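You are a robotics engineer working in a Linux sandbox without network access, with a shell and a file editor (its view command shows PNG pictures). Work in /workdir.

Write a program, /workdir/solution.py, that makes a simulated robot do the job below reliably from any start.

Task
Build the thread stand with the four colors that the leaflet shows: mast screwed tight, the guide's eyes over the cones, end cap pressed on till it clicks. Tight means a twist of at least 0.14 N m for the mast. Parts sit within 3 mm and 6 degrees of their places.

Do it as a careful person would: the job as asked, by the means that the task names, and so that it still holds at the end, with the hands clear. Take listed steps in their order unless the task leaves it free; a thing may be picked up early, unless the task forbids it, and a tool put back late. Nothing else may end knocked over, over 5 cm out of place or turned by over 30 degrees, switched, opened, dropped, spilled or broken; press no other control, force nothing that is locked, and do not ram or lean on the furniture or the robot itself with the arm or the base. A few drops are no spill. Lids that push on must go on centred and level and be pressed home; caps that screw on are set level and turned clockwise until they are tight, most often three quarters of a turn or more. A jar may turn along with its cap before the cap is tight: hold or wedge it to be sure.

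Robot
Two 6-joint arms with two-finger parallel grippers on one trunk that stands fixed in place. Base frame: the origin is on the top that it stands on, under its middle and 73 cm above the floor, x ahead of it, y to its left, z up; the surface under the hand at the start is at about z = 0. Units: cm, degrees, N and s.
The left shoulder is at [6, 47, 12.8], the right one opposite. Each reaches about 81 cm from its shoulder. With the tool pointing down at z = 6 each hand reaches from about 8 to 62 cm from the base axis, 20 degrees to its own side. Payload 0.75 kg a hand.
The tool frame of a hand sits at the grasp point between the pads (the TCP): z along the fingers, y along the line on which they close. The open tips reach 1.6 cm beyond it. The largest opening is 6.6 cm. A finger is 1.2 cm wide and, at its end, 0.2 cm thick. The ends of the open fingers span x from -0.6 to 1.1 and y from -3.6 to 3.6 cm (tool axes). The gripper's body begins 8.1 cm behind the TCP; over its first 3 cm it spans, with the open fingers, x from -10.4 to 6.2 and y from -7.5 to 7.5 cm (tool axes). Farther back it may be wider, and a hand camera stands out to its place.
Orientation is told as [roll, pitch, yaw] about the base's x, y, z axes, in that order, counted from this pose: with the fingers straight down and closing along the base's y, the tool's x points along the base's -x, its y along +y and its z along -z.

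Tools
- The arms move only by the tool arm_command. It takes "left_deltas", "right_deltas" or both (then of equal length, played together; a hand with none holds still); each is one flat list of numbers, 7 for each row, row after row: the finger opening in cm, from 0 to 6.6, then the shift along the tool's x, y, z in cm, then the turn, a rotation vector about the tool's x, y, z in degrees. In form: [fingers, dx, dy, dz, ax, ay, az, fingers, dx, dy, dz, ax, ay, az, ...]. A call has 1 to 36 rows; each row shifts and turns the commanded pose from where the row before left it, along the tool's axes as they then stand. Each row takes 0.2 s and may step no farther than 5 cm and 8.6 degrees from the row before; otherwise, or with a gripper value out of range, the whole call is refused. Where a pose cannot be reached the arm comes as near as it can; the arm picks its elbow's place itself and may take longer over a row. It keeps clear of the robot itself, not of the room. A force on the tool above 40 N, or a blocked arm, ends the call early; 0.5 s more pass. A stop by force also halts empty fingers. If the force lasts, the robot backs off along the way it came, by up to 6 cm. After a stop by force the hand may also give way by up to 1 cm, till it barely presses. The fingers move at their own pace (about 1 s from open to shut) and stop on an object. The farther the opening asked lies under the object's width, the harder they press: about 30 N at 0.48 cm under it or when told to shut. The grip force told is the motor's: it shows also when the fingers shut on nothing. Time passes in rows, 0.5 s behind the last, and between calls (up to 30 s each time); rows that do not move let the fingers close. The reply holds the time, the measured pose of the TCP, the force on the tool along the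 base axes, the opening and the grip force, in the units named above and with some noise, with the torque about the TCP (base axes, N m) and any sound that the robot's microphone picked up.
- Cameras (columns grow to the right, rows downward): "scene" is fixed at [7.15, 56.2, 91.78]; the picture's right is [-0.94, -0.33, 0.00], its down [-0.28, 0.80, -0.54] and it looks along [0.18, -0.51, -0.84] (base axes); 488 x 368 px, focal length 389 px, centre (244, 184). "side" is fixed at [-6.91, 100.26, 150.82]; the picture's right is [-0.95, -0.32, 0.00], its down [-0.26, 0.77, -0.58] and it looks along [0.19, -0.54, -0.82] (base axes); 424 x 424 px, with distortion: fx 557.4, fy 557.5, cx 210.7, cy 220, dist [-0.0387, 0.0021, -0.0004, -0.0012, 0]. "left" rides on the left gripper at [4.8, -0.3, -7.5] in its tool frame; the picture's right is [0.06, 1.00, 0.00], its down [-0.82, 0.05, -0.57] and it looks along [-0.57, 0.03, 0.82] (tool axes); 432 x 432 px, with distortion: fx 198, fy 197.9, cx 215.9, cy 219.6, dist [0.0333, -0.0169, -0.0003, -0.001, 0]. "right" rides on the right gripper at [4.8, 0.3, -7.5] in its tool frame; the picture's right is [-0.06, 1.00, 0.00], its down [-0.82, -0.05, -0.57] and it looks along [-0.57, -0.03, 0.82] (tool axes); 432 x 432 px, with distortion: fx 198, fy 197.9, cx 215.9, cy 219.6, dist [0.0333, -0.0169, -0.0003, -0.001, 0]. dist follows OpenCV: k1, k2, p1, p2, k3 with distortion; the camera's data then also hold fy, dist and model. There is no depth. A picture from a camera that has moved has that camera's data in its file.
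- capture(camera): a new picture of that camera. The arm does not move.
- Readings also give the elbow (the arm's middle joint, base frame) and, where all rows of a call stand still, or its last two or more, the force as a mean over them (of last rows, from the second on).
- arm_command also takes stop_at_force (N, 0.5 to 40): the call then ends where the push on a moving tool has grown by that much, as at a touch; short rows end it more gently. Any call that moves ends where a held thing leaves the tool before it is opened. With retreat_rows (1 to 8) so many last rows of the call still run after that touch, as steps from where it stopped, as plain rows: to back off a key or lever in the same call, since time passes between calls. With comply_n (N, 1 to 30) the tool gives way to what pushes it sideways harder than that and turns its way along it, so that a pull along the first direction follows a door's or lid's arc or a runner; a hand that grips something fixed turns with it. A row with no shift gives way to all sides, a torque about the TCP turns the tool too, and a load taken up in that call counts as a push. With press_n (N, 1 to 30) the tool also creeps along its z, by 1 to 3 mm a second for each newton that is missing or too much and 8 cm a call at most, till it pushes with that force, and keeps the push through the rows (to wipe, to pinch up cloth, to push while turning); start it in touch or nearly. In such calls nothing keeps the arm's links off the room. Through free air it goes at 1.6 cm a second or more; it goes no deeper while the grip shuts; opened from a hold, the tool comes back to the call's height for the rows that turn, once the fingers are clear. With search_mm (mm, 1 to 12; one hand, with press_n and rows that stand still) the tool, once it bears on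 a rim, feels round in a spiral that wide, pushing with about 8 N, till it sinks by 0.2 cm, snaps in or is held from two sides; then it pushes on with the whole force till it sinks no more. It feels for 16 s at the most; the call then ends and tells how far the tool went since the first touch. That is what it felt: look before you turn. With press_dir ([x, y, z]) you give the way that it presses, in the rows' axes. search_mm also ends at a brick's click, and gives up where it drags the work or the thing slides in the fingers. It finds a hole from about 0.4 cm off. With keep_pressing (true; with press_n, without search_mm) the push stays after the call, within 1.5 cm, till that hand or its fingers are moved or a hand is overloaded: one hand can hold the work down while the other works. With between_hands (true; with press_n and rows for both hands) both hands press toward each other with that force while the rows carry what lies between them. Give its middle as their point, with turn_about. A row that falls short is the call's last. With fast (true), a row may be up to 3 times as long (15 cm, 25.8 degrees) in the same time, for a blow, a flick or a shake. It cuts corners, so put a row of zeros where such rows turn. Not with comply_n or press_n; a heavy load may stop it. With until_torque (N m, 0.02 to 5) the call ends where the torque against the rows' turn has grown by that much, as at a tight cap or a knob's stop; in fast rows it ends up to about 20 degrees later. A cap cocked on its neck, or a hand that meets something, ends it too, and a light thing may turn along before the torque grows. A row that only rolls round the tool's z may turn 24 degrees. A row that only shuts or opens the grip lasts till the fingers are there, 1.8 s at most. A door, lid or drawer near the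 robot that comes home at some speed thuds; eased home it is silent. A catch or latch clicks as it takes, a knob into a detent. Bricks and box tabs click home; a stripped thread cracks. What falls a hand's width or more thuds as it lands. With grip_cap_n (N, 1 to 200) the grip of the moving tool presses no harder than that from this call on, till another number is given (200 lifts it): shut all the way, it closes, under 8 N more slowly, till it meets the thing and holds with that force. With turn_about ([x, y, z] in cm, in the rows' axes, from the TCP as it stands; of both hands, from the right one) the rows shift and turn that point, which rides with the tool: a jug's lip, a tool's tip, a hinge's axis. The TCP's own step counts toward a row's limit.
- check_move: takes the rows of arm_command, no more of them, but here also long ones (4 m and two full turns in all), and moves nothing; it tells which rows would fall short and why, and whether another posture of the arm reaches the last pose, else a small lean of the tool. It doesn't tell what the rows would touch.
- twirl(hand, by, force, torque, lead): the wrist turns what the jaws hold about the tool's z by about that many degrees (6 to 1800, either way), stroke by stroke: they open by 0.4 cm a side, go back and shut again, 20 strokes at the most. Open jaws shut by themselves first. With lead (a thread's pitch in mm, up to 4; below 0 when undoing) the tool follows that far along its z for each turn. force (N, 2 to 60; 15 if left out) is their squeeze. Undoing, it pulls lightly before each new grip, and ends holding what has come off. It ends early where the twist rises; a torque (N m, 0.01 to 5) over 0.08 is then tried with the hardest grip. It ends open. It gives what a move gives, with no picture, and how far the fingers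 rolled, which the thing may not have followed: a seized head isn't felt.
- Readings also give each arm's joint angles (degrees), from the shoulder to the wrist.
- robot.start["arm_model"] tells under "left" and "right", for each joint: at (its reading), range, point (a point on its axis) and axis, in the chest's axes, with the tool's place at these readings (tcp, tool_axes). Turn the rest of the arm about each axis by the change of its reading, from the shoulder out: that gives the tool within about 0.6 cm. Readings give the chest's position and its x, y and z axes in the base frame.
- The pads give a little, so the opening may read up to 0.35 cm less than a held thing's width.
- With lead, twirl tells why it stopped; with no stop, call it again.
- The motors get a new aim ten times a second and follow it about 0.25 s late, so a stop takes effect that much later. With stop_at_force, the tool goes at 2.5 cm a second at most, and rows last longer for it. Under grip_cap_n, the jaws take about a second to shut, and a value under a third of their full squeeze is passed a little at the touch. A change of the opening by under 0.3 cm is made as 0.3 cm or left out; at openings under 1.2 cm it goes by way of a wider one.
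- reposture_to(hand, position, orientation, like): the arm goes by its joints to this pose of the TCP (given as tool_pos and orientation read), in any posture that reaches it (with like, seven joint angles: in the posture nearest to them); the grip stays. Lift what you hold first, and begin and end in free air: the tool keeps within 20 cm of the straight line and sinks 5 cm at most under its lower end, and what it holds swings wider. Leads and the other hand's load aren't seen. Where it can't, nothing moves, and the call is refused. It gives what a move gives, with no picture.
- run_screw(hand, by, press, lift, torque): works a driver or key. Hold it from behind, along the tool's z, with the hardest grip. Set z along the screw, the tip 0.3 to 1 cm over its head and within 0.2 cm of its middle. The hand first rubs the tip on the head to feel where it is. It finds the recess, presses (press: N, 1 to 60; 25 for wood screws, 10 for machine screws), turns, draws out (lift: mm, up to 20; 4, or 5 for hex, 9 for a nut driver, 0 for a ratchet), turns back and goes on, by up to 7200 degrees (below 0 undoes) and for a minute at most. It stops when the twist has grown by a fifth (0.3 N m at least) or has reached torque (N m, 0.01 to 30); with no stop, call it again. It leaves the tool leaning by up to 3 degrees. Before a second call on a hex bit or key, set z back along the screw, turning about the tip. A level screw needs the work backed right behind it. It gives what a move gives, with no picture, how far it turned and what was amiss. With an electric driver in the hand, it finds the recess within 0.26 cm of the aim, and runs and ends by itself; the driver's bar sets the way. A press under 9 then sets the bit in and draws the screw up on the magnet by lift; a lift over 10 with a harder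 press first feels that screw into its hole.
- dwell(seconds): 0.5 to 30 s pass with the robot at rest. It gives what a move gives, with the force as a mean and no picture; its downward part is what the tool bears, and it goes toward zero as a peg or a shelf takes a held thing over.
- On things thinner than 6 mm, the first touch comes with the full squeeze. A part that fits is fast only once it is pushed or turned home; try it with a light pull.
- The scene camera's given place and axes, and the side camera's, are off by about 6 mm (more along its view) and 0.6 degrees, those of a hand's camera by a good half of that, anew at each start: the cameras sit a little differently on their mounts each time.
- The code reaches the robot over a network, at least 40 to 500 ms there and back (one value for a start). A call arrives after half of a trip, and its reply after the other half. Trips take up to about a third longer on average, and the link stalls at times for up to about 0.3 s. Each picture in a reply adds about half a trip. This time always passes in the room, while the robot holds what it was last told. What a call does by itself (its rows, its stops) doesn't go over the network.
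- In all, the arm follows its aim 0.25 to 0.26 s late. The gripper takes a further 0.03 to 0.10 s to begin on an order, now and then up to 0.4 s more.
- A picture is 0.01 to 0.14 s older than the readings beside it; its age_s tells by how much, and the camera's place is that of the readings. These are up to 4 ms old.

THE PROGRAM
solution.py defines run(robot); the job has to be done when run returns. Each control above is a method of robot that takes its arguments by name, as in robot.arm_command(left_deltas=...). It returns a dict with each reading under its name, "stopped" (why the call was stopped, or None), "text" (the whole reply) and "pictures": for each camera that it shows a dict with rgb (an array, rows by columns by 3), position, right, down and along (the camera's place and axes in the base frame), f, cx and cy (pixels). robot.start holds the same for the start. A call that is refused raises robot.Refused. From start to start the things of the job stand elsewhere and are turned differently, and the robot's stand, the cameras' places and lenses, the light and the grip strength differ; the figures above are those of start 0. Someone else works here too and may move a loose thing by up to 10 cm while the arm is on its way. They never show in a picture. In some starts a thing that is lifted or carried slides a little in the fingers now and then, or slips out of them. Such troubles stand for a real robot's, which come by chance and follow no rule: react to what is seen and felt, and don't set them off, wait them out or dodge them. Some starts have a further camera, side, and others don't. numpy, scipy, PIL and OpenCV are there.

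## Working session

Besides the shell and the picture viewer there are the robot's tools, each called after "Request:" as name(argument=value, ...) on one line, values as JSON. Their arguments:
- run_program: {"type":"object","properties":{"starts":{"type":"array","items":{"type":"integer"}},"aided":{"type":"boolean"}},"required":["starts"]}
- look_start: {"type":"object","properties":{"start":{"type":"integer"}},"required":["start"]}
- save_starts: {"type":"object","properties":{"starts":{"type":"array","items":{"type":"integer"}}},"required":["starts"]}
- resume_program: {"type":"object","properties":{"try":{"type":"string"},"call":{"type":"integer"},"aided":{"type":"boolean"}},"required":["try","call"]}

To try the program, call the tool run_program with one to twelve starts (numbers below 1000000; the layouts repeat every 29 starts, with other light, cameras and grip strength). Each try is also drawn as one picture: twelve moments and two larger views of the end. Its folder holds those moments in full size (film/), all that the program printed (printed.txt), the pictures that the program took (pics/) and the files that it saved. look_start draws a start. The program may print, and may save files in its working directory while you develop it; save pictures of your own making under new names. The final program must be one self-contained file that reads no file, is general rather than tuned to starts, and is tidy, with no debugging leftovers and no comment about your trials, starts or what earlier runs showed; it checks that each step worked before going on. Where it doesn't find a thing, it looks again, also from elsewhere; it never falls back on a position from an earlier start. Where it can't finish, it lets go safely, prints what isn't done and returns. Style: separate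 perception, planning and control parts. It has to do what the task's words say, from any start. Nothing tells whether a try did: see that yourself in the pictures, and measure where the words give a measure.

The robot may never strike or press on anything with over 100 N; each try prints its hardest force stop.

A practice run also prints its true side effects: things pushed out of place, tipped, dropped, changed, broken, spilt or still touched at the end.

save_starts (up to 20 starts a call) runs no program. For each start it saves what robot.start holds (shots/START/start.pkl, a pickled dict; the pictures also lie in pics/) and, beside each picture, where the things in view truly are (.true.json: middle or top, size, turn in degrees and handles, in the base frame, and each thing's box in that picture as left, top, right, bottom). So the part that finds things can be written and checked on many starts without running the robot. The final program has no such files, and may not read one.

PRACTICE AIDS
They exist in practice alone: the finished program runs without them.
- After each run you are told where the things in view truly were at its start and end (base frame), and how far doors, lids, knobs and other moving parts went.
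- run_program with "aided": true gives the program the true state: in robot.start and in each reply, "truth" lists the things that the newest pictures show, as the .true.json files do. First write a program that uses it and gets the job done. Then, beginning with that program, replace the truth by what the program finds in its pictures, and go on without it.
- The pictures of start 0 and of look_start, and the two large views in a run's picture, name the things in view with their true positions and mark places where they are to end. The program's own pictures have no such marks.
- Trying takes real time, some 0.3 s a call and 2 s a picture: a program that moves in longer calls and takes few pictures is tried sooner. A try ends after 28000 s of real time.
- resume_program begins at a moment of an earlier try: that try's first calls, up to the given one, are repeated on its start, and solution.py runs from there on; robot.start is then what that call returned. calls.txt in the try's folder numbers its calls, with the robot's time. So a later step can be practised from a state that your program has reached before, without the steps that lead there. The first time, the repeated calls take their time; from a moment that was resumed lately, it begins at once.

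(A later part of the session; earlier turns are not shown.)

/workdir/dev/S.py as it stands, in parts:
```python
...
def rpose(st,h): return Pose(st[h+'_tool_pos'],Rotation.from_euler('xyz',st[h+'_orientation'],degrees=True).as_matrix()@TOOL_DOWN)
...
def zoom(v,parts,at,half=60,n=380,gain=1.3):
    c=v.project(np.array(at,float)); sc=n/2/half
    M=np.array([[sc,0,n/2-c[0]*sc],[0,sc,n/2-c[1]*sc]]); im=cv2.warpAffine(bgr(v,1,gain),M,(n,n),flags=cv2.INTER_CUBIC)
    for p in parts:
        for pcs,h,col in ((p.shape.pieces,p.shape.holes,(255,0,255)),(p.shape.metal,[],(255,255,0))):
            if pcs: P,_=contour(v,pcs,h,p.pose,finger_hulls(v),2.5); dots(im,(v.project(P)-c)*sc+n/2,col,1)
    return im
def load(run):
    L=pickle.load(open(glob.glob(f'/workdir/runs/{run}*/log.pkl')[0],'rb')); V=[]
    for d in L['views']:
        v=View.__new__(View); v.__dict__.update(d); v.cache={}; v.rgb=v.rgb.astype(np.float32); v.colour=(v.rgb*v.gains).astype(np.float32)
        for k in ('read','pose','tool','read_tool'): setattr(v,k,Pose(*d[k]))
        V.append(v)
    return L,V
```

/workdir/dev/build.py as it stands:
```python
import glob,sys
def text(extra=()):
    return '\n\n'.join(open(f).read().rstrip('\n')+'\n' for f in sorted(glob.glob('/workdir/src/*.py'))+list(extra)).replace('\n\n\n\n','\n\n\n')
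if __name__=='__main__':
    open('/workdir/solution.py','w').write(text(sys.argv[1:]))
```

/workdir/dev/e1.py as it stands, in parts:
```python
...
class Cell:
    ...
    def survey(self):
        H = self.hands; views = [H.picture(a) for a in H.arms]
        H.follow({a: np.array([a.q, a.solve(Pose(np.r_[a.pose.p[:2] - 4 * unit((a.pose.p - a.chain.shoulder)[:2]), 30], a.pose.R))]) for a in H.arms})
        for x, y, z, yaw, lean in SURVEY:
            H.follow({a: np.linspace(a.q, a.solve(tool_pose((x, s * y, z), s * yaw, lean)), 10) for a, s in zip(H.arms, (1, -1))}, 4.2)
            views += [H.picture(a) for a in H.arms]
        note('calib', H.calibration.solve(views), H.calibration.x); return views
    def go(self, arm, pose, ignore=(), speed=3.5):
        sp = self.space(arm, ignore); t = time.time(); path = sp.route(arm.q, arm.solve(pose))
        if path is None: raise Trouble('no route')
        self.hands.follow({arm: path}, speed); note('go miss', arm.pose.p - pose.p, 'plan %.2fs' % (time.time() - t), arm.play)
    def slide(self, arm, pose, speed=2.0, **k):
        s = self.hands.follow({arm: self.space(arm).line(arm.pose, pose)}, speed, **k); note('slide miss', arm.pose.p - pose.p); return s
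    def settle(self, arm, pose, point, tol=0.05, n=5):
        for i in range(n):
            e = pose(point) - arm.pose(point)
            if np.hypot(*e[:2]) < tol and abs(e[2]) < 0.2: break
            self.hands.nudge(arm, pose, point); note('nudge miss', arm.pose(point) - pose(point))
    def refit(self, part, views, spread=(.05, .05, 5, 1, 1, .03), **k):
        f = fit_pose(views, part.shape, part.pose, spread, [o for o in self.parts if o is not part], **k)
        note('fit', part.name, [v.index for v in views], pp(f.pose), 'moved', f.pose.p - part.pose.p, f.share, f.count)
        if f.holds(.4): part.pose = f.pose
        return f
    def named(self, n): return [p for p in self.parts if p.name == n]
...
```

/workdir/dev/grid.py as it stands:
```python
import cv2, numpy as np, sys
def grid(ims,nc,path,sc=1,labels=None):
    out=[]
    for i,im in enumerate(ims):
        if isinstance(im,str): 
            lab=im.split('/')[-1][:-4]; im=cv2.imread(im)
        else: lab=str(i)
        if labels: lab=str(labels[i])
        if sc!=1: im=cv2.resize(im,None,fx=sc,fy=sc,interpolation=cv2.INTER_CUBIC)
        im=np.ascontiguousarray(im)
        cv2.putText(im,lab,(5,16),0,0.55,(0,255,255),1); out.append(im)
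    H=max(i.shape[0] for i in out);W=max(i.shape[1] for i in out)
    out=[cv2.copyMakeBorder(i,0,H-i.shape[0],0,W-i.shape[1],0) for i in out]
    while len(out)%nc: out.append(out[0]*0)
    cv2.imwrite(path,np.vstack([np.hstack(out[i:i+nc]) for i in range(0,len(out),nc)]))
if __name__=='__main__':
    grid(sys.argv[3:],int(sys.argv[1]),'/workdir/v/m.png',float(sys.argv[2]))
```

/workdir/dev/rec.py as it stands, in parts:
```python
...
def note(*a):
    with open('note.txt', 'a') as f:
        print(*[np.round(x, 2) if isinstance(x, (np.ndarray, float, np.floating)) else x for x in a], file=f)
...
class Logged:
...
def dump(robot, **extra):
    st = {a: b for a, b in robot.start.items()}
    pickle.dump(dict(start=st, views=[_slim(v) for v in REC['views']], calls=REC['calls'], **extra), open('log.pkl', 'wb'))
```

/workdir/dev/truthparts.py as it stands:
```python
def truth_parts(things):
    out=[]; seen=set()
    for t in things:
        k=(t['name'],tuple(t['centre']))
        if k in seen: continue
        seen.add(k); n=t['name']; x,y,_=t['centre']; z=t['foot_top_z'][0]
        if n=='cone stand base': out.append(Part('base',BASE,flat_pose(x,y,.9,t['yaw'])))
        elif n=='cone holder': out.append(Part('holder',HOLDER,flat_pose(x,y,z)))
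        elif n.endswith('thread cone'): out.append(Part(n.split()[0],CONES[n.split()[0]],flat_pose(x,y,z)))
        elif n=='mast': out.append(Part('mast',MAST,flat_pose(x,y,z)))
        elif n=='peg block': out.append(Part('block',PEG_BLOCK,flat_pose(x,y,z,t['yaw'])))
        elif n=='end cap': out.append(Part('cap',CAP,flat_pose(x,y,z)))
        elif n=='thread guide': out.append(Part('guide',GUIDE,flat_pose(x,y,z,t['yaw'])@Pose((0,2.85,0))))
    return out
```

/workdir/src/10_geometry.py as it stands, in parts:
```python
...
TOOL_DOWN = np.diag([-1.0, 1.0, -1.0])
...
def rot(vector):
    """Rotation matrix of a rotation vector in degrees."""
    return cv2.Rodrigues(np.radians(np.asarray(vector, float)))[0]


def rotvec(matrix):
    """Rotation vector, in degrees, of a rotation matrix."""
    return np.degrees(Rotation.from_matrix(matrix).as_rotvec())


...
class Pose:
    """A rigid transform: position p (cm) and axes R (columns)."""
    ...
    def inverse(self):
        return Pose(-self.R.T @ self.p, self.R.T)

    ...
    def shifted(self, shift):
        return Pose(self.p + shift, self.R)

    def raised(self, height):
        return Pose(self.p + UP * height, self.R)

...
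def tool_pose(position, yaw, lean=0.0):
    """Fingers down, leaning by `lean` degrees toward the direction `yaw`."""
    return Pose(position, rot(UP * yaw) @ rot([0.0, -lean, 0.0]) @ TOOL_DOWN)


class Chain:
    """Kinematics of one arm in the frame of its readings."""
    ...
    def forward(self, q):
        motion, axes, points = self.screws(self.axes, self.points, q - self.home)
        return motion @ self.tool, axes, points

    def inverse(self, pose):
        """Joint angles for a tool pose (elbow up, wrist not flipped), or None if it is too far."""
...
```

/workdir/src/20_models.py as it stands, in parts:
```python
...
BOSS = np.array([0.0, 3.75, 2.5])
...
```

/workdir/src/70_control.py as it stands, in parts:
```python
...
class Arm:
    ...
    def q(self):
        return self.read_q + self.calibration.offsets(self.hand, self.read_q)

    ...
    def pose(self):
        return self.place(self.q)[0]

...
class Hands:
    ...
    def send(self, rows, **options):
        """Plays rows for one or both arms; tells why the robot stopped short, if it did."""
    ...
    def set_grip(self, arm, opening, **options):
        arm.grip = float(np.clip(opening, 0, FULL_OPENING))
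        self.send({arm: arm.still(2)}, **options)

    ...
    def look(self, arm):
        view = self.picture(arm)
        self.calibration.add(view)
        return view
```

```bash
cd /workdir && cat > dev/gaps.py <<'E'
from S import *
def gaps(run,h='left'):
    L=pickle.load(open(glob.glob(f'/workdir/runs/{run}*/log.pkl')[0],'rb')); st=L['start']; ch=Chain(st,h); cmd=rpose(st,h); out=[]; last=ch.inverse(cmd); lq=last.copy()
    for i,(name,k,r) in enumerate(L['calls']):
        rows=np.reshape(k.get(h+'_deltas',[]),(-1,7))
        for w in rows: cmd=cmd@Pose(w[1:4],rot(w[4:]))
        if r['stopped'] or name!='arm_command' or 'press_n' in k: cmd=rpose(r,h)
        qc=ch.inverse(cmd); q=ch.inverse(rpose(r,h))
        if qc is None: qc=q
        out.append(dict(t=r['clock'],n=len(rows),dc=qc-last,dq=q-lq,gap=qc-q,q=q,stop=bool(r['stopped']),F=r[h+'_contact_force'])); last,lq=qc,q
    return out
if __name__=='__main__':
    f=lambda a:' '.join('%6.2f'%x for x in a)
    for o in gaps(sys.argv[1],sys.argv[4] if len(sys.argv)>4 else 'left'):
        if float(sys.argv[2])<o['t']<float(sys.argv[3]): print('%5.1f %2d|'%(o['t'],o['n']),f(o['dc']),'|',f(o['dq']),'|',f(o['gap']),'S'*o['stop'])
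E
python3 dev/gaps.py 008 0 108; grep -n "HOLDER\|foot\|BLOCKED\|TEXT\|on base" runs/008_start18/note.txt | cut -c1-170 | tail -32
```

```text
  1.8  4|   0.01  -6.96  -3.95  -0.00   9.76  -0.01 |   0.24  -6.11  -3.33  -0.15   9.45   0.09 |  -0.23  -0.85  -0.62   0.14   0.31  -0.10 
  3.9  7|   4.46   2.46  -1.17   0.43   0.34 -30.55 |   4.20   0.96  -1.00   0.19   0.09 -30.25 |   0.03   0.66  -0.79   0.39   0.56  -0.39 
  6.8  9|  -3.92   9.55 -12.35  -6.81  13.05 -51.27 |  -3.69   9.81 -12.50  -6.04  13.25 -51.26 |  -0.20   0.40  -0.64  -0.38   0.36  -0.40 
 10.8 15|   9.10 -24.95  30.23  -7.94 -22.10  99.40 |   8.77 -24.01  29.24  -8.19 -21.49  98.84 |   0.13  -0.54   0.36  -0.13  -0.26   0.16 
 13.5  8| -32.87  23.40 -27.79  16.16  22.68 -60.04 | -33.02  21.90 -25.91  16.17  21.52 -59.90 |   0.28   0.96  -1.52  -0.14   0.90   0.02 
 18.1 18|  -5.36 -21.71  22.69  -2.29 -13.77 114.24 |  -5.20 -20.26  21.08  -1.88 -12.95 114.00 |   0.12  -0.49   0.10  -0.55   0.09   0.27 
 21.8 12| -31.32  -5.05   5.70   3.94   9.41 -100.47 | -31.97  -4.86   5.81   4.13   8.99 -100.76 |   0.77  -0.69  -0.01  -0.75   0.51   0.56 
 26.1 16|  -6.09   9.08  -7.08   7.88 -13.36 -104.84 |  -5.69   8.19  -6.17   7.77 -12.77 -104.53 |   0.37   0.20  -0.93  -0.63  -0.08   0.26 
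 33.4 19|  75.36  43.91 -25.50 -14.14 -18.32  85.37 |  75.69  44.10 -26.63 -14.66 -17.94  85.35 |   0.04   0.01   0.21  -0.12  -0.45   0.28 
 35.3  5|  -0.41   1.92   7.52   0.43  -8.59   0.12 |  -0.04   1.75   7.02   0.23  -8.56   0.60 |  -0.34   0.18   0.71   0.08  -0.48  -0.20 
 36.3  2|  -0.10   0.43  -0.00  -0.23  -1.10  -0.00 |   0.01   0.55  -0.10  -0.32  -0.53   0.32 |  -0.44   0.07   0.81   0.17  -1.06  -0.52 
 37.2  1|  -0.13   0.00  -0.00   0.53  -0.48  -1.12 |  -0.14  -0.04   0.04   0.30  -0.31  -0.31 |  -0.44   0.12   0.77   0.40  -1.22  -1.33 
 38.4  2|   0.00   0.00   0.00   0.00   0.00   0.00 |  -0.01  -0.01   0.04   0.21  -0.38  -1.06 |  -0.43   0.13   0.73   0.19  -0.85  -0.28 
 40.6  9|  -1.48  -7.60  12.58   0.36  -5.89  -2.79 |  -1.90  -7.47  13.31   0.55  -6.74  -3.07 |   0.00   0.00   0.00   0.00   0.00   0.00 S
 42.2  5|  -1.17  -4.43   7.02  -0.63  -2.20  -0.23 |  -0.60  -3.60   6.27  -0.26  -2.18  -0.23 |  -0.56  -0.83   0.75  -0.37  -0.02  -0.01 
 43.3  2|  -0.44  -0.16   0.22  -0.27   0.90   0.44 |  -0.29  -0.30   0.51  -0.25   0.39   0.31 |  -0.72  -0.69   0.46  -0.39   0.49   0.12 
 44.1  1|  -0.16   1.47  -1.36  -0.02  -0.72  -0.47 |  -0.73   0.17  -0.31  -0.21   0.03  -0.04 |  -0.15   0.61  -0.58  -0.20  -0.26  -0.31 
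 45.8  2|   0.00   0.00   0.00   0.00   0.00   0.00 |   0.06   0.06  -0.11  -0.22  -0.25   0.27 |  -0.22   0.55  -0.47   0.02  -0.01  -0.58 
 47.6  6|  -0.01  -5.96  -8.35   0.01  13.63  -0.04 |  -0.04  -4.29  -8.34   0.07  13.41  -0.66 |  -0.19  -1.11  -0.48  -0.04   0.21   0.04 
 50.7  9|  -5.47 -27.35  45.87   0.30 -17.06 -19.17 |  -5.29 -29.14  45.08   0.52 -16.92 -18.93 |  -0.36   0.67   0.31  -0.26   0.08  -0.20 
 52.6  5|  -0.40   6.42   4.94  -0.65 -10.89  -0.34 |  -0.55   6.51   4.98  -0.83 -10.72  -0.31 |  -0.21   0.58   0.27  -0.09  -0.10  -0.23 
 53.6  2|   0.45   0.62   0.28   0.58  -1.21  -0.06 |   0.26   0.48   0.13   0.84  -1.20  -0.24 |  -0.02   0.73   0.42  -0.35  -0.11  -0.06 
 54.4  1|  -0.00   0.15   0.15  -0.72  -0.02  -0.00 |   0.06   0.07   0.27  -0.64  -0.22  -0.02 |  -0.08   0.80   0.30  -0.43   0.09  -0.04 
 55.9  2|   0.00   0.00   0.00   0.00   0.00   0.00 |  -0.01  -0.01   0.06  -0.00  -0.05  -0.01 |  -0.07   0.81   0.24  -0.43   0.14  -0.03 
 57.5  5|   0.06  -7.28  -5.42   0.25  10.62  -0.07 |  -0.14  -5.87  -4.56   0.02  10.31  -0.45 |   0.13  -0.59  -0.62  -0.20   0.45   0.35 
 61.0 14|  17.50  48.12 -80.17   0.47  34.08  17.44 |  17.38  47.17 -80.31   0.12  34.45  17.44 |   0.24   0.36  -0.48   0.16   0.08   0.36 
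 62.5  3|   0.50   1.12  -0.58  -0.45   0.12   0.49 |   0.53   1.22  -0.88  -0.43   0.16   0.59 |   0.22   0.25  -0.18   0.14   0.04   0.25 
 63.5  1|   0.00   0.01   1.81   0.30  -0.97  -0.00 |   0.19  -0.10   1.64  -0.02  -1.13   0.25 |   0.04   0.35  -0.00   0.46   0.20  -0.00 
 64.3  1|  -0.45   0.03  -1.66   0.16   0.89   0.01 |  -0.19   0.03  -0.71   0.20   0.59  -0.01 |  -0.23   0.36  -0.96   0.41   0.49   0.01 
 65.2  1|  -0.01   0.00   0.00  -0.22  -0.50  -0.00 |  -0.07   0.13  -0.93   0.03   0.41   0.21 |  -0.17   0.23  -0.02   0.16  -0.43  -0.20 
 66.1  1|   0.00   0.01   1.73   0.25  -0.37  -0.88 |  -0.05   0.02   0.58   0.07  -0.22  -0.63 |  -0.11   0.22   1.13   0.34  -0.57  -0.45 
 66.9  1|   0.34  -0.00   0.18  -0.29  -0.14   0.00 |   0.04   0.02   0.63  -0.04  -0.16  -0.25 |   0.19   0.19   0.67   0.10  -0.56  -0.20 
 68.6  5|   0.05  -1.80   2.73  -0.07  -2.97   0.67 |   0.10  -0.76   2.21  -0.10  -2.74   0.34 |   0.14  -0.85   1.20   0.12  -0.78   0.13 
 74.8  3|  -0.83   0.71   2.09  -0.44  -3.60  -0.08 |  -0.69  -0.13   3.29  -0.32  -4.38   0.05 |   0.00   0.00   0.00   0.00   0.00   0.00 S
 76.9  7|   0.77   2.33   5.48   0.43  -4.95   0.18 |   1.56   1.11   4.80   0.72  -5.16  -0.07 |  -0.78   1.22   0.68  -0.29   0.21   0.25 
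 78.0  2|   0.78  -1.23  -0.66   0.30  -0.22  -0.26 |   0.03   0.01  -0.06   0.10   0.14  -0.39 |  -0.04  -0.02   0.08  -0.09  -0.15   0.38 
 79.6  2|   0.00   0.00   0.00   0.00   0.00   0.00 |   0.88   0.03  -0.06   0.20   0.06   0.35 |  -0.92  -0.05   0.13  -0.28  -0.21   0.04 
 81.4  6|   0.04   0.47 -15.38   0.00  15.33   0.22 |   0.06  -0.51 -13.49  -0.11  14.42   0.40 |  -0.94   0.93  -1.76  -0.17   0.70  -0.15 
 86.8 20| -30.40 -38.30  70.21  -0.18 -32.47  77.45 | -30.73 -38.30  68.45   0.51 -31.50  76.75 |  -0.61   0.93  -0.01  -0.86  -0.27   0.55 
 88.7  5|   0.56   5.31   5.06  -0.77 -10.14   0.64 |   0.54   5.48   4.91  -0.47 -10.04   0.50 |  -0.59   0.75   0.15  -1.16  -0.37   0.69 
 89.7  2|  -0.38   0.38   0.52  -0.24  -1.04   0.10 |   0.01   0.37   0.65  -0.28  -1.40   0.01 |  -0.99   0.76   0.02  -1.12  -0.01   0.77 
 91.2  2|   0.00   0.00   0.00   0.00   0.00   0.00 |  -0.19   0.09   0.00   0.11  -0.06   0.04 |  -0.79   0.67   0.02  -1.23   0.05   0.73 
 92.8  5|  -0.05  -6.19  -5.10   0.20   9.39  -0.01 |  -0.20  -4.75  -4.51   0.02   9.20  -0.04 |  -0.65  -0.77  -0.58  -1.05   0.24   0.75 
 97.9 22|  25.32  19.08 -35.33   0.18  18.46 -67.11 |  25.20  17.65 -35.44  -0.49  18.77 -66.31 |  -0.54   0.66  -0.47  -0.38  -0.07  -0.04 
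 99.4  3|  -0.32   1.29   1.14   0.49  -1.06  -0.13 |  -0.05   1.06   0.74   0.35  -1.35  -0.15 |  -0.81   0.89  -0.07  -0.24   0.22  -0.02 
100.2  1|  -0.03   0.33   0.00  -0.22   0.47  -0.00 |  -0.03   0.46   0.01   0.02   0.53  -0.15 |  -0.82   0.76  -0.08  -0.48   0.16   0.13 
101.3  1|  -0.02   0.00   0.00  -0.04  -0.91   0.00 |  -0.13   0.23  -0.03  -0.03  -0.41  -0.21 |  -0.70   0.53  -0.05  -0.49  -0.34   0.34 
102.1  1|   0.33   0.01  -0.00   0.20  -0.11  -0.00 |   0.03  -0.04   0.09  -0.04  -0.34   0.06 |  -0.40   0.58  -0.15  -0.25  -0.11   0.29 
102.9  1|   0.07   0.00  -0.00   0.06   0.54  -0.00 |   0.21   0.03  -0.07   0.01   0.15   0.20 |  -0.54   0.55  -0.08  -0.21   0.29   0.09 
103.8  1|  -0.35  -0.00   0.00   0.01   0.06   0.00 |   0.00   0.00   0.02   0.01   0.08  -0.00 |  -0.89   0.55  -0.10  -0.22   0.27   0.09 
105.5  5|  -0.12   0.25   1.63  -0.21  -2.58   0.49 |  -0.05  -0.01   1.01  -0.05  -2.09   0.35 |  -0.96   0.80   0.53  -0.38  -0.22   0.23 
37:    TEXT stopped in row 6 (left hand): the held thing left the tool; the commanded pose is now the measured one
49:HOLDER 3 5.61 0 p[25.55 23.82  3.43] t180.0/45 y106.0 p[26.85 -3.41  4.9 ] t180.0/-92 y105.2
83:foot [ 0.02 -0.15  5.91]
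84:BLOCKED
86:    TEXT the left tool went since the first touch: [0.78, 0.07, -1.15] | stopped in row 3 (left hand): the held thing left the tool; the commanded pose is now the meas
87:foot [ 0.91 -0.24  4.32]
90:foot [-0.82 -0.7   0.74]
97:on base [11.26 -2.55  1.5 ]
98:HOLDER 2 2.73 0 p[34.35 23.84  3.43] t180.0/150 y-148.4 p[26.82  4.09  4.9 ] t180.0/-92 y120.2
130:foot [ 0.09 -0.3   5.83]
131:BLOCKED
133:    TEXT the left tool went since the first touch: [0.6, -0.71, -0.62]
134:foot [ 0.71 -1.01  5.23]
136:    TEXT stopped in row 4 (left hand): the held thing left the tool; the commanded pose is now the measured one
138:foot [ 0.37 -1.01  3.99]
145:on base [ 3.74 -2.55  1.49]
146:HOLDER 1 2.29 0 p[42.85 31.65  3.43] t180.0/167 y134.7 p[26.8  11.65  4.9 ] t180.0/-108 y120.1
178:foot [ 0.05 -0.24  6.06]
179:BLOCKED
181:    TEXT the left tool went since the first touch: [0.47, -0.17, -0.11]
182:foot [ 0.52 -0.41  5.96]
184:    TEXT stopped in row 5 (left hand): the held thing left the tool; the commanded pose is now the measured one
186:foot [ 0.75 -0.78  4.57]
193:on base [-3.76 -2.55  1.48]
194:HOLDER 0 2.58 0 p[34.34 32.64  3.43] t180.0/149 y149.9 p[26.8  19.15  4.9 ] t180.0/-108 y120.1
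226:foot [ 0.02 -0.11  5.48]
229:foot [ 0.09 -0.18  0.2 ]
236:on base [-10.67  -2.39   0.94]
```

```bash
cd /workdir && sed -n '1,/^def around/p' dev/e1.py | sed "s/\[v.index for v in views\]/[v.index for v in views][-3:]/" > dev/cell0.py && cat > dev/e2.py <<'E'
def ori(R): return [float(x) for x in Rotation.from_matrix(R @ TOOL_DOWN).as_euler('xyz', degrees=True)]
def run(robot):
    robot = Logged(robot); c = Cell(robot); H = c.hands; L, R = H.arms; rng = np.random.default_rng(1); data = []
    try:
        views = c.survey(); c.parts = truth_parts(robot.start['truth'])
        for p in c.parts: c.refit(p, views)
        base, = c.named('base')
        for P in ((28, 8, 16, -55), (29, 12, 27, -55)):
            c.go(L, tool_pose(P[:3], P[3])); c.go(R, tool_pose((P[0] + 5, -P[1] - 12, P[2] + 5), -P[3]))
            cmd = {}
            for a in H.arms:
                cmd[a] = a.read; H.note(robot.reposture_to(hand=a.hand, position=[float(x) for x in a.read.p], orientation=ori(a.read.R)))
            q0 = {a: a.chain.inverse(cmd[a]) for a in H.arms}; qc = {a: q0[a].copy() for a in H.arms}
            for i in range(50):
                rows = {}
                for a in H.arms:
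                    cur = a.chain.forward(qc[a])[0]
                    if i % 5 != 4: qc[a] = q0[a] + (qc[a] - q0[a]) * .85 + rng.normal(size=6) * np.array([.4, .8, .7, .4, .5, .5]) * rng.choice([.3, 1], 6)
                    st = cur.inverse() @ a.chain.forward(qc[a])[0]; rows[a] = [[6.6, *st.p, *rotvec(st.R)]]
                H.send(rows); data.append((H.reply['clock'], [qc[a].copy() for a in H.arms], [a.read_q.copy() for a in H.arms]))
            for a in H.arms: a.aim = qc[a]; a.way = np.zeros(6)
        B = base.pose(BOSS)
        c.go(R, tool_pose(B + [1, -13, 7], 90, 30))
        g = tool_pose(B + [0, 0, .9], 0); L.grip = 5; c.go(L, g.raised(6)); c.refit(base, [H.look(L)]); H.look(R)
        c.slide(L, g.raised(.6)); c.settle(L, g, np.zeros(3), .1); H.look(R); H.set_grip(L, 0); H.look(R); H.look(L)
        for k in range(1, 7):
            if c.slide(L, g.shifted([0, k * 1.0, 0]), 1.0, free=False): break
            c.refit(base, [H.look(L), H.look(R)], reaches=(12, 6, 3, 2))
    except Exception: print(traceback.format_exc()[-900:])
    dump(robot, data=data)
E
python3 dev/build.py dev/rec.py dev/truthparts.py dev/cell0.py dev/e2.py
```

```text
(no output)
```

Request:
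run_program(starts=[18], aided=true)

```text
start 18: the program ran to its end; ended at 144 s after 149 calls; force stops 0; side effects: none; picture: runs/009_start18/film.png
truly, at the start (base frame, cm): cone stand base middle [29.8, 2.0, 4.8], turned -90.0 degrees; cone holder middle [26.0, 24.0, 3.0], turned -90.0 degrees; cone holder middle [43.3, 31.8, 3.0], turned 160.0 degrees; cone holder middle [34.8, 24.0, 3.0], turned -90.0 degrees; cone holder middle [34.8, 32.8, 3.0], turned -90.0 degrees; blue thread cone middle [45.2, -26.3, 6.1], turned -108.0 degrees; white thread cone middle [26.0, -19.5, 6.1], turned -90.0 degrees; black thread cone middle [37.3, -39.6, 6.1], turned -73.0 degrees; beige thread cone middle [35.0, -19.5, 6.1], turned -90.0 degrees; thread guide middle [43.2, 2.0, 1.6], turned -90.0 degrees; mast middle [27.0, 41.8, 13.8], turned -90.0 degrees; end cap middle [42.3, 39.1, 1.9], turned 100.0 degrees; red thread cone middle [26.0, -28.5, 6.1], turned -90.0 degrees; green work board middle [34.5, 2.0, 0.5], turned -90.0 degrees; peg block middle [27.0, 41.8, 2.5], turned -90.0 degrees; leaflet middle [62.6, 15.3, 13.3], turned -89.0 degrees
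truly, at the end (base frame, cm): cone stand base middle [29.5, 2.7, 4.8], turned -89.0 degrees; cone holder middle [26.0, 24.0, 3.0], turned -90.0 degrees; cone holder middle [43.3, 31.8, 3.0], turned 160.0 degrees; cone holder middle [34.8, 24.0, 3.0], turned -90.0 degrees; cone holder middle [34.8, 32.8, 3.0], turned -90.0 degrees; blue thread cone middle [45.2, -26.3, 6.1], turned -108.0 degrees; white thread cone middle [26.0, -19.5, 6.1], turned -90.0 degrees; black thread cone middle [37.3, -39.6, 6.1], turned -73.0 degrees; beige thread cone middle [35.0, -19.5, 6.1], turned -90.0 degrees; thread guide middle [43.2, 2.0, 1.6], turned -90.0 degrees; mast middle [27.0, 41.8, 13.8], turned -90.0 degrees; end cap middle [42.3, 39.1, 1.9], turned 100.0 degrees; green work board middle [34.5, 2.0, 0.5], turned -90.0 degrees; red thread cone middle [26.0, -28.5, 6.1], turned -90.0 degrees; leaflet middle [62.6, 15.3, 13.3], turned -89.0 degrees; peg block middle [27.0, 41.8, 2.5], turned -90.0 degrees
```

```bash
cd /workdir && tail -n 36 runs/009_start18/note.txt | cut -c1-190; python3 - <<'E'
import sys; sys.path.insert(0,'dev')
from S import *
L,V=load('009')
grid([np.rot90(zoom(v,[],[33.2,2.5,4],50 if v.hand=='right' else 110,460,2.0),2) for v in V[17:25]],4,'v/m.png')
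E
```

```text
  #116 114.1s   l n1 [29.64, 12.01, 26.23] [1.7, -0.4, -52.9] F[-4.4, 7.8, -5.3] T[-0.2, -0.03, -0.01] g6.61/0 r n1 [34.66, -23.66, 30.69] [0.6, 1.4, 50.3] F[1.6, 1.3, 3.1] T[-0.14, 0.11, 0.
  #117 114.9s   l n1 [29.7, 11.96, 26.28] [1.8, -0.5, -52.9] F[-4.5, 7.5, -5.2] T[-0.22, -0.05, -0.03] g6.61/0 r n1 [34.66, -23.66, 30.68] [0.6, 1.4, 50.3] F[1.0, -0.1, 3.0] T[-0.12, 0.05, -
  #118 115.8s   l n1 [29.52, 12.16, 26.28] [1.8, 0.3, -52.5] F[-4.5, 7.2, -4.0] T[-0.22, -0.1, -0.02] g6.61/0 r n1 [34.66, -23.64, 30.53] [0.6, 1.6, 50.3] F[1.4, 2.1, 3.1] T[-0.09, 0.16, 0.0
  #119 116.6s   l n1 [29.65, 12.12, 26.24] [2.0, 0.4, -52.4] F[-5.9, 7.6, -5.6] T[-0.1, 0.01, -0.01] g6.61/0 r n1 [34.79, -23.68, 30.9] [0.3, 1.2, 50.7] F[-4.0, -3.8, -4.3] T[0.17, -0.11, -0
  #120 117.4s   l n1 [29.51, 12.0, 26.19] [1.5, 0.4, -51.6] F[-0.3, 1.2, -1.7] T[0.0, -0.08, -0.03] g6.61/0 r n1 [34.74, -23.65, 30.95] [0.4, 1.1, 50.4] F[-1.3, -0.8, -2.6] T[0.03, -0.15, -0
  #121 118.2s   l n1 [29.57, 11.82, 26.21] [1.3, -0.1, -51.4] F[-0.8, 1.8, 0.1] T[0.2, 0.07, 0.03] g6.61/0 r n1 [34.57, -23.2, 31.33] [0.6, 0.3, 51.9] F[0.7, 1.9, -1.2] T[-0.06, -0.11, -0.06
  #122 119.1s   l n1 [29.57, 11.76, 26.19] [1.3, -0.3, -51.5] F[-0.1, 0.2, 0.9] T[0.24, 0.06, 0.01] g6.61/0 r n1 [34.52, -23.17, 31.41] [0.7, 0.2, 52.2] F[0.4, 0.1, -2.8] T[0.09, -0.11, 0.03
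  #123 119.9s   l n1 [29.45, 11.65, 26.2] [0.8, -0.2, -51.6] F[-4.3, 5.5, -3.7] T[0.08, -0.03, 0.01] g6.61/0 r n1 [34.5, -23.15, 31.43] [0.7, 0.2, 52.2] F[4.9, 3.2, 3.0] T[-0.08, 0.02, 0.0] 
  #124 120.7s   l n1 [29.65, 11.75, 26.24] [0.7, -0.3, -51.1] F[-3.9, 5.8, -5.8] T[0.03, -0.12, 0.03] g6.61/0 r n1 [34.28, -23.12, 31.45] [0.6, 0.6, 52.2] F[-0.1, -0.2, -2.8] T[0.22, -0.08, 
  #125 121.5s   l n1 [29.72, 11.79, 26.25] [1.0, -0.3, -51.1] F[-1.7, 2.6, -1.3] T[0.02, 0.11, -0.04] g6.61/0 r n1 [34.19, -23.04, 31.46] [1.1, 0.6, 52.0] F[1.8, 1.4, -1.8] T[0.07, -0.19, -0
  #126 122.4s   l n1 [29.71, 11.84, 26.17] [1.4, -0.1, -51.3] F[-0.8, 1.9, -0.4] T[-0.22, -0.06, -0.05] g6.61/0 r n1 [34.2, -23.08, 31.47] [1.1, 0.6, 51.9] F[2.6, 3.3, 1.8] T[-0.01, -0.08, -
  #127 123.2s   l n1 [29.71, 11.84, 26.16] [1.4, -0.1, -51.3] F[-0.3, 1.2, 0.7] T[-0.08, -0.02, -0.02] g6.61/0 r n1 [34.19, -23.08, 31.48] [1.1, 0.6, 51.9] F[3.0, 3.8, 1.0] T[-0.02, -0.07, 0
  #128 124.1s   l n1 [29.18, 11.48, 25.69] [1.5, 0.9, -52.1] F[-2.1, 2.5, -0.9] T[-0.1, 0.01, 0.0] g6.61/0 r n1 [33.57, -23.62, 32.33] [1.2, -0.1, 51.9] F[4.0, 4.2, 2.2] T[0.05, -0.19, 0.01]
  #129 125.0s   l n1 [29.54, 11.66, 25.49] [1.8, 1.2, -51.9] F[-2.8, 2.9, 1.0] T[0.11, 0.18, -0.03] g6.61/0 r n1 [33.78, -23.66, 32.28] [1.0, -0.5, 51.7] F[-1.6, -0.4, 1.1] T[-0.11, 0.19, 0.
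  #130 125.8s   l n1 [29.86, 11.5, 24.5] [2.2, 2.4, -50.6] F[-4.1, 6.3, -2.8] T[0.19, -0.01, 0.01] g6.61/0 r n1 [34.03, -23.68, 31.94] [0.7, -0.1, 51.5] F[0.2, 0.2, 2.8] T[0.03, 0.05, 0.04] 
  #131 126.6s   l n1 [29.89, 11.39, 24.48] [2.1, 2.2, -50.6] F[1.1, -2.0, 1.6] T[0.21, 0.02, -0.03] g6.61/0 r n1 [34.04, -23.53, 31.43] [1.3, 0.6, 51.2] F[-1.0, -0.8, 0.1] T[0.0, -0.12, 0.02
  #132 127.5s   l n1 [29.89, 11.39, 24.48] [2.1, 2.2, -50.6] F[0.5, -1.2, 0.5] T[0.09, -0.03, 0.01] g6.61/0 r n1 [34.07, -23.52, 31.41] [1.3, 0.7, 51.2] F[-2.0, -1.4, -0.9] T[0.05, -0.11, 0.
  #133 130.1s   r n10 [34.7, -11.38, 10.05] [3.7, -29.7, 83.1] F[1.0, 0.4, 2.8] T[-0.12, 0.09, 0.11] g6.61/0 
go miss [ 0.04 -0.37 -0.54] plan 1.47s [0.13 0.53 0.35 0.06 0.2  0.18]
  #134 133.0s   l n11 [33.65, 1.65, 9.23] [0.9, -2.4, 1.6] F[-3.1, 5.7, 0.0] T[0.22, 0.1, -0.05] g5.01/0 
go miss [ 0.04  0.03 -0.66] plan 1.61s [0.13 0.64 0.57 0.06 0.26 0.17]
fit base [16] p[29.4   1.8   0.91] t0.0/-45 y-90.1 moved [-0.02 -0.05 -0.  ] 0.99 85
  #137 135.1s   l n5 [33.45, 1.8, 4.38] [0.8, -2.3, 1.8] F[1.3, -1.4, 2.9] T[0.24, 0.07, 0.03] g5.01/0 
slide miss [-0.11  0.16 -0.14]
  #138 136.1s   l n2 [33.53, 1.67, 3.88] [0.3, -2.6, 1.8] F[1.8, -2.5, 2.7] T[0.18, 0.04, -0.01] g5.01/0 
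nudge miss [-0.02  0.03 -0.05]
  #140 137.8s   l n2 [33.51, 1.63, 3.84] [0.2, -2.6, 1.8] F[1.7, -1.9, 5.3] T[0.11, 0.06, -0.02] g2.94/24 
  #143 139.4s   l n3 [33.35, 1.72, 4.05] [-1.4, -3.1, 0.9] F[13.3, -24.5, -2.7] T[0.03, -0.03, 0.06] g2.86/24 
slide miss [-0.18 -0.93  0.11]
fit base [21, 22] p[29.31  2.15  0.9 ] t0.0/-46 y-89.6 moved [-0.08  0.35 -0.01] 0.7 156
  #146 141.3s   l n4 [32.96, 2.35, 4.42] [-1.8, -3.2, 0.3] F[11.6, -23.7, 0.5] T[-0.1, 0.12, 0.05] g2.69/24 
slide miss [-0.57 -1.31  0.48]
fit base [23, 24] p[29.1   2.7   0.89] t0.0/-175 y-88.6 moved [-0.22  0.54 -0.01] 0.7 150
  #149 144.1s   l n5 [33.61, 4.94, 4.08] [0.0, -2.4, 1.2] F[-2.6, 3.8, -1.0] T[-0.21, -0.06, 0.01] g0.00/19 stopped in row 5 (left hand): the held thing left the tool; the commanded pose is 
    TEXT stopped in row 5 (left hand): the held thing left the tool; the commanded pose is now the measured one
slide miss [0.06 0.25 0.14]
```

View /workdir/v/m.png

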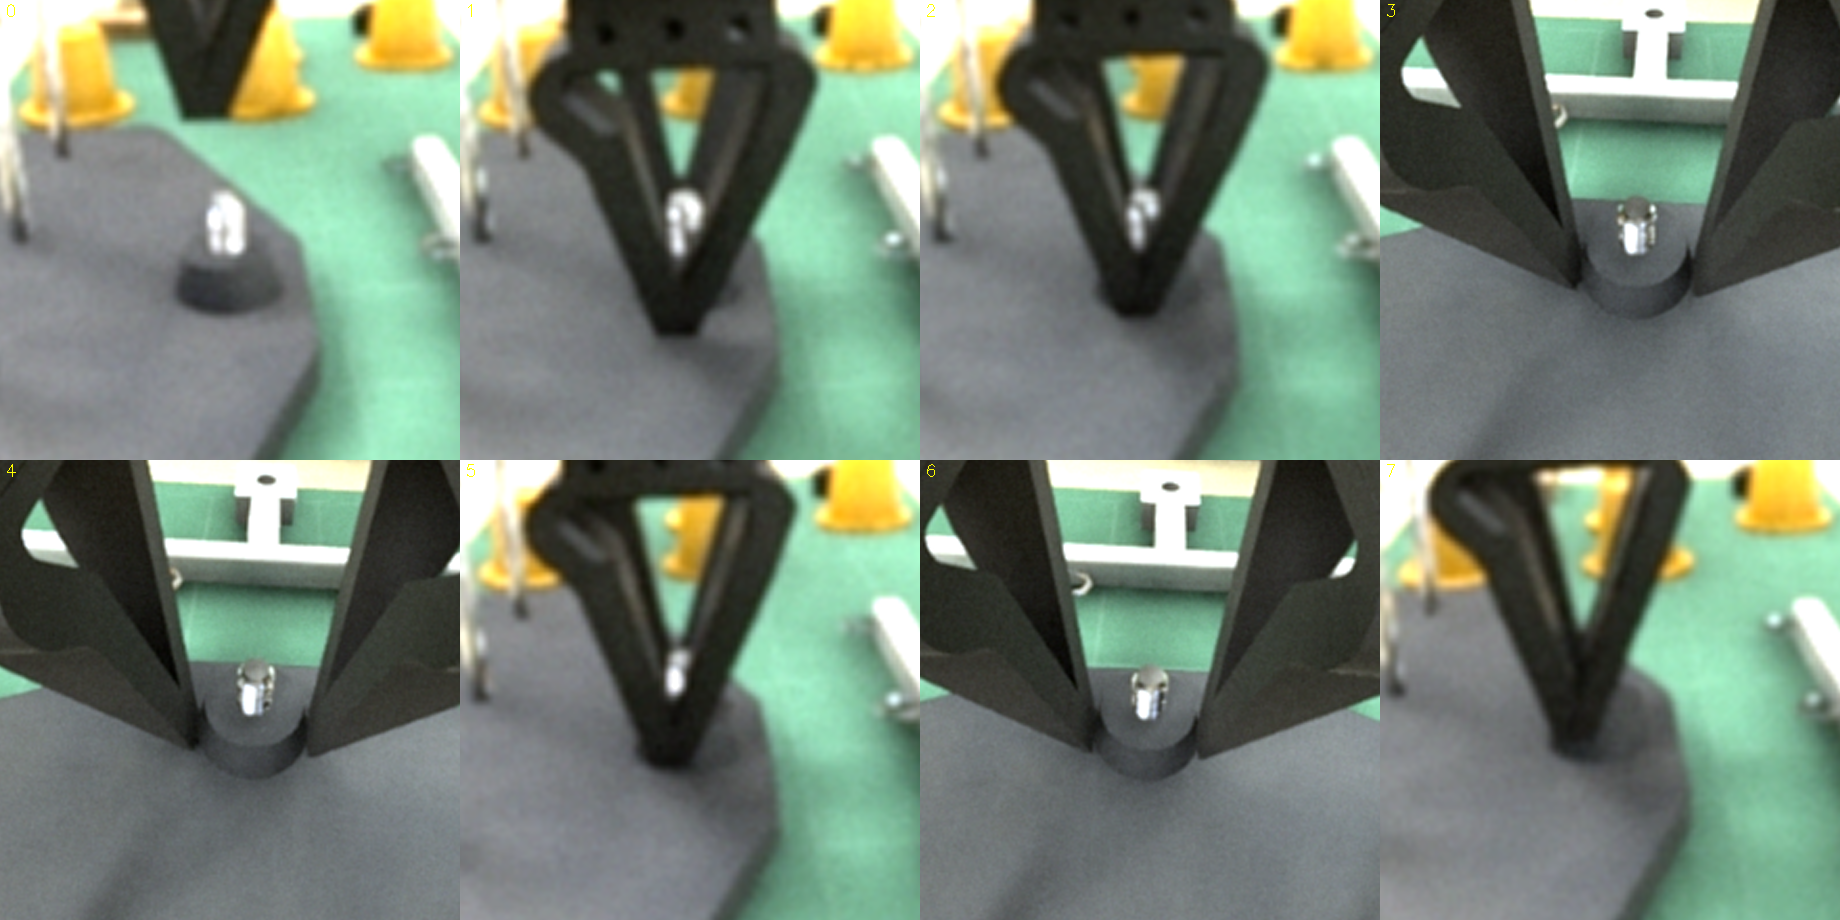

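```bash
cd /workdir && cat > dev/t14.py <<'E'
from S import *
from scipy.optimize import least_squares
L,V=load('009'); D=L['data']
for seg in (D[:50],D[50:]):
  for a in (0,1):
    c=np.array([d[1][a] for d in seg]); q=np.array([d[2][a] for d in seg]); print('arm',a,q[0])
    for j in range(6):
        def pred(x): 
            cen,w,cr,ov=x; g=c[1:,j]-cen-q[:-1,j]; mv=np.sign(g)*np.maximum(np.abs(g)-w,0); return q[:-1,j]+mv*(1+ov)+cr*(g-mv)
        r=least_squares(lambda x:pred(x)-q[1:,j],[0,.3,.05,0],loss='soft_l1',f_scale=.05); e=r.fun
        print('  j%d centre %.2f w %.2f creep %.2f over %.2f rms %.3f max %.2f'%(j,*r.x,e.std(),np.abs(e).max()))
seg=D[50:]; c=np.array([d[1][0] for d in seg]); q=np.array([d[2][0] for d in seg])
for i in range(1,26): print(np.diff(c,axis=0)[i-1],np.diff(q,axis=0)[i-1],(c-q)[i])
E
python3 dev/t14.py
```

```text
arm 0 [61.56 20.09 78.47 -2.86 82.8   8.35]
  j0 centre 0.02 w 0.25 creep 0.09 over 0.23 rms 0.051 max 0.19
  j1 centre -0.98 w 0.77 creep 0.03 over -0.22 rms 0.075 max 0.32
  j2 centre -0.46 w 0.46 creep 0.10 over 0.22 rms 0.130 max 0.52
  j3 centre 0.09 w 0.19 creep 0.08 over -0.07 rms 0.086 max 0.25
  j4 centre -0.01 w 0.34 creep 0.38 over -0.30 rms 0.175 max 0.47
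  j5 centre -0.09 w 0.22 creep 0.11 over 0.12 rms 0.126 max 0.33
arm 1 [44.79  5.34 87.95  0.42 87.59 -5.45]
  j0 centre -0.02 w 0.29 creep 0.24 over 0.12 rms 0.056 max 0.16
  j1 centre -0.84 w 0.87 creep 0.04 over 0.45 rms 0.067 max 0.26
  j2 centre -0.46 w 0.41 creep 0.14 over -0.04 rms 0.071 max 0.28
  j3 centre 0.04 w 0.11 creep -0.03 over -0.20 rms 0.077 max 0.24
  j4 centre -0.11 w 0.84 creep 0.35 over 0.44 rms 0.111 max 0.36
  j5 centre -0.02 w 0.41 creep 0.25 over 0.15 rms 0.146 max 0.39
arm 0 [ 57.36  13.92  66.17  -2.42 100.26   4.66]
  j0 centre 0.04 w 0.22 creep 0.11 over 0.09 rms 0.059 max 0.16
  j1 centre -0.97 w 0.64 creep 0.05 over -0.08 rms 0.052 max 0.17
  j2 centre -0.32 w 0.76 creep 0.14 over -0.26 rms 0.103 max 0.32
  j3 centre 0.04 w 0.12 creep 0.14 over -0.11 rms 0.083 max 0.26
  j4 centre 0.04 w 0.21 creep 0.36 over -0.23 rms 0.145 max 0.37
  j5 centre 0.00 w 0.11 creep 0.12 over -0.08 rms 0.145 max 0.43
arm 1 [ 38.5    5.78  67.76   1.4  108.9  -11.36]
  j0 centre -0.05 w 0.26 creep 0.13 over 0.41 rms 0.096 max 0.40
  j1 centre -0.76 w 0.80 creep 0.01 over 0.08 rms 0.074 max 0.23
  j2 centre -0.53 w 0.41 creep 0.35 over -0.20 rms 0.121 max 0.31
  j3 centre 0.00 w 0.35 creep 0.39 over 0.08 rms 0.092 max 0.22
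  j4 centre -0.01 w 0.32 creep 0.16 over 0.30 rms 0.111 max 0.39
  j5 centre -0.08 w 0.18 creep 0.25 over -0.09 rms 0.119 max 0.30
[ 0.03 -0.9   0.09 -0.24  0.   -0.34] [-0.03  0.07 -0.1  -0.08  0.33 -0.06] [ 0.11 -1.04 -0.25 -0.01 -0.29 -0.1 ]
[-0.25 -0.19 -0.   -0.17  0.1   0.05] [ 0.05 -0.04  0.04 -0.11 -0.09  0.03] [-0.19 -1.19 -0.29 -0.07 -0.11 -0.08]
[-0.06 -0.21 -0.06 -0.68 -0.04 -1.09] [ 0.   -0.    0.   -0.61  0.02 -0.61] [-0.25 -1.4  -0.35 -0.14 -0.17 -0.55]
[0. 0. 0. 0. 0. 0.] [ 0.03  0.   -0.02 -0.1   0.03  0.01] [-0.28 -1.4  -0.33 -0.04 -0.19 -0.56]
[-0.45 -0.04 -0.01  0.68  0.91 -0.17] [-0.6  -0.07  0.11  0.43  0.4  -0.54] [-0.13 -1.37 -0.45  0.21  0.31 -0.19]
[ 0.17  0.6  -0.3   0.02 -0.36  0.36] [-0.05 -0.   -0.02  0.1   0.01 -0.03] [ 0.09 -0.77 -0.73  0.12 -0.06  0.2 ]
[-0.04  0.74  0.06  0.04 -0.04 -0.04] [ 0.01  0.19 -0.06  0.   -0.13  0.02] [ 0.04 -0.22 -0.61  0.17  0.03  0.14]
[ 0.39  0.12  0.28  0.48 -0.28  0.16] [ 0.26  0.41 -0.05  0.43 -0.18  0.35] [ 0.16 -0.51 -0.29  0.22 -0.07 -0.04]
[0. 0. 0. 0. 0. 0.] [ 0.01  0.02  0.04  0.   -0.07  0.02] [ 0.15 -0.53 -0.33  0.22 -0.   -0.06]
[ 0.22  0.61 -0.06 -0.21  0.27  0.24] [ 0.2   0.45 -0.06  0.05  0.12  0.3 ] [ 0.17 -0.37 -0.33 -0.04  0.14 -0.12]
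[-0.34 -0.03  0.26 -0.56 -0.16  0.13] [-0.   -0.06  0.27 -0.3  -0.09 -0.15] [-0.16 -0.35 -0.34 -0.3   0.08  0.16]
[ 0.12 -0.08 -1.58  0.15 -0.19 -0.09] [-0.01  0.03 -0.74 -0.17 -0.19 -0.03] [-0.03 -0.46 -1.19  0.02  0.07  0.1 ]
[-0.11 -0.22  0.33 -0.12 -0.   -0.12] [-0.04 -0.01 -0.08 -0.01 -0.01 -0.04] [-0.1  -0.68 -0.77 -0.09  0.08  0.03]
[0. 0. 0. 0. 0. 0.] [-0.02 -0.01  0.01 -0.   -0.   -0.02] [-0.09 -0.67 -0.78 -0.09  0.08  0.04]
[ 0.07 -0.42 -0.47 -0.26 -0.75  0.12] [ 0.02  0.02 -0.29 -0.38 -0.7  -0.  ] [-0.04 -1.11 -0.97  0.02  0.03  0.17]
[ 0.01 -1.7   0.03  0.14  0.04  0.19] [ 0.05 -1.12 -0.09 -0.01 -0.06  0.55] [-0.08 -1.69 -0.85  0.18  0.13 -0.19]
[-0.07  0.18  0.1  -0.06  0.2  -0.57] [ 0.01 -0.11  0.09  0.1  -0.1  -0.37] [-0.15 -1.39 -0.83  0.02  0.43 -0.38]
[ 0.16  0.02 -0.   -0.03  1.17  0.29] [-0.05 -0.03  0.01  0.08  1.11 -0.09] [ 0.06 -1.34 -0.84 -0.1   0.49  0.  ]
[0. 0. 0. 0. 0. 0.] [-0.   -0.04  0.02 -0.    0.02 -0.  ] [ 0.06 -1.3  -0.86 -0.1   0.47  0.01]
[ 0.33 -0.41 -0.06  0.78 -0.29  0.06] [ 0.14 -0.14 -0.18  0.61  0.28  0.04] [ 0.25 -1.56 -0.75  0.07 -0.09  0.03]
[-0.07  0.22  0.49 -0.13 -0.15  0.13] [-0.03 -0.12  0.33 -0.02 -0.51  0.09] [ 0.21 -1.22 -0.59 -0.03  0.26  0.07]
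[-0.07  0.16 -0.4  -0.02 -0.47  0.22] [ 0.04  0.02 -0.   -0.12 -0.31  0.04] [ 0.09 -1.08 -0.98  0.08  0.1   0.25]
[ 0.35  0.26  0.52 -0.18  0.51 -0.74] [ 0.1   0.04 -0.06  0.06  0.7  -0.62] [ 0.34 -0.85 -0.4  -0.16 -0.09  0.13]
[0. 0. 0. 0. 0. 0.] [ 0.01  0.02 -0.05 -0.    0.03  0.01] [ 0.33 -0.88 -0.35 -0.16 -0.12  0.12]
[ 0.2  -0.46 -0.27  0.66 -0.01  0.01] [ 0.39 -0.04  0.02  0.1  -0.08  0.01] [ 0.14 -1.3  -0.63  0.4  -0.05  0.12]
```

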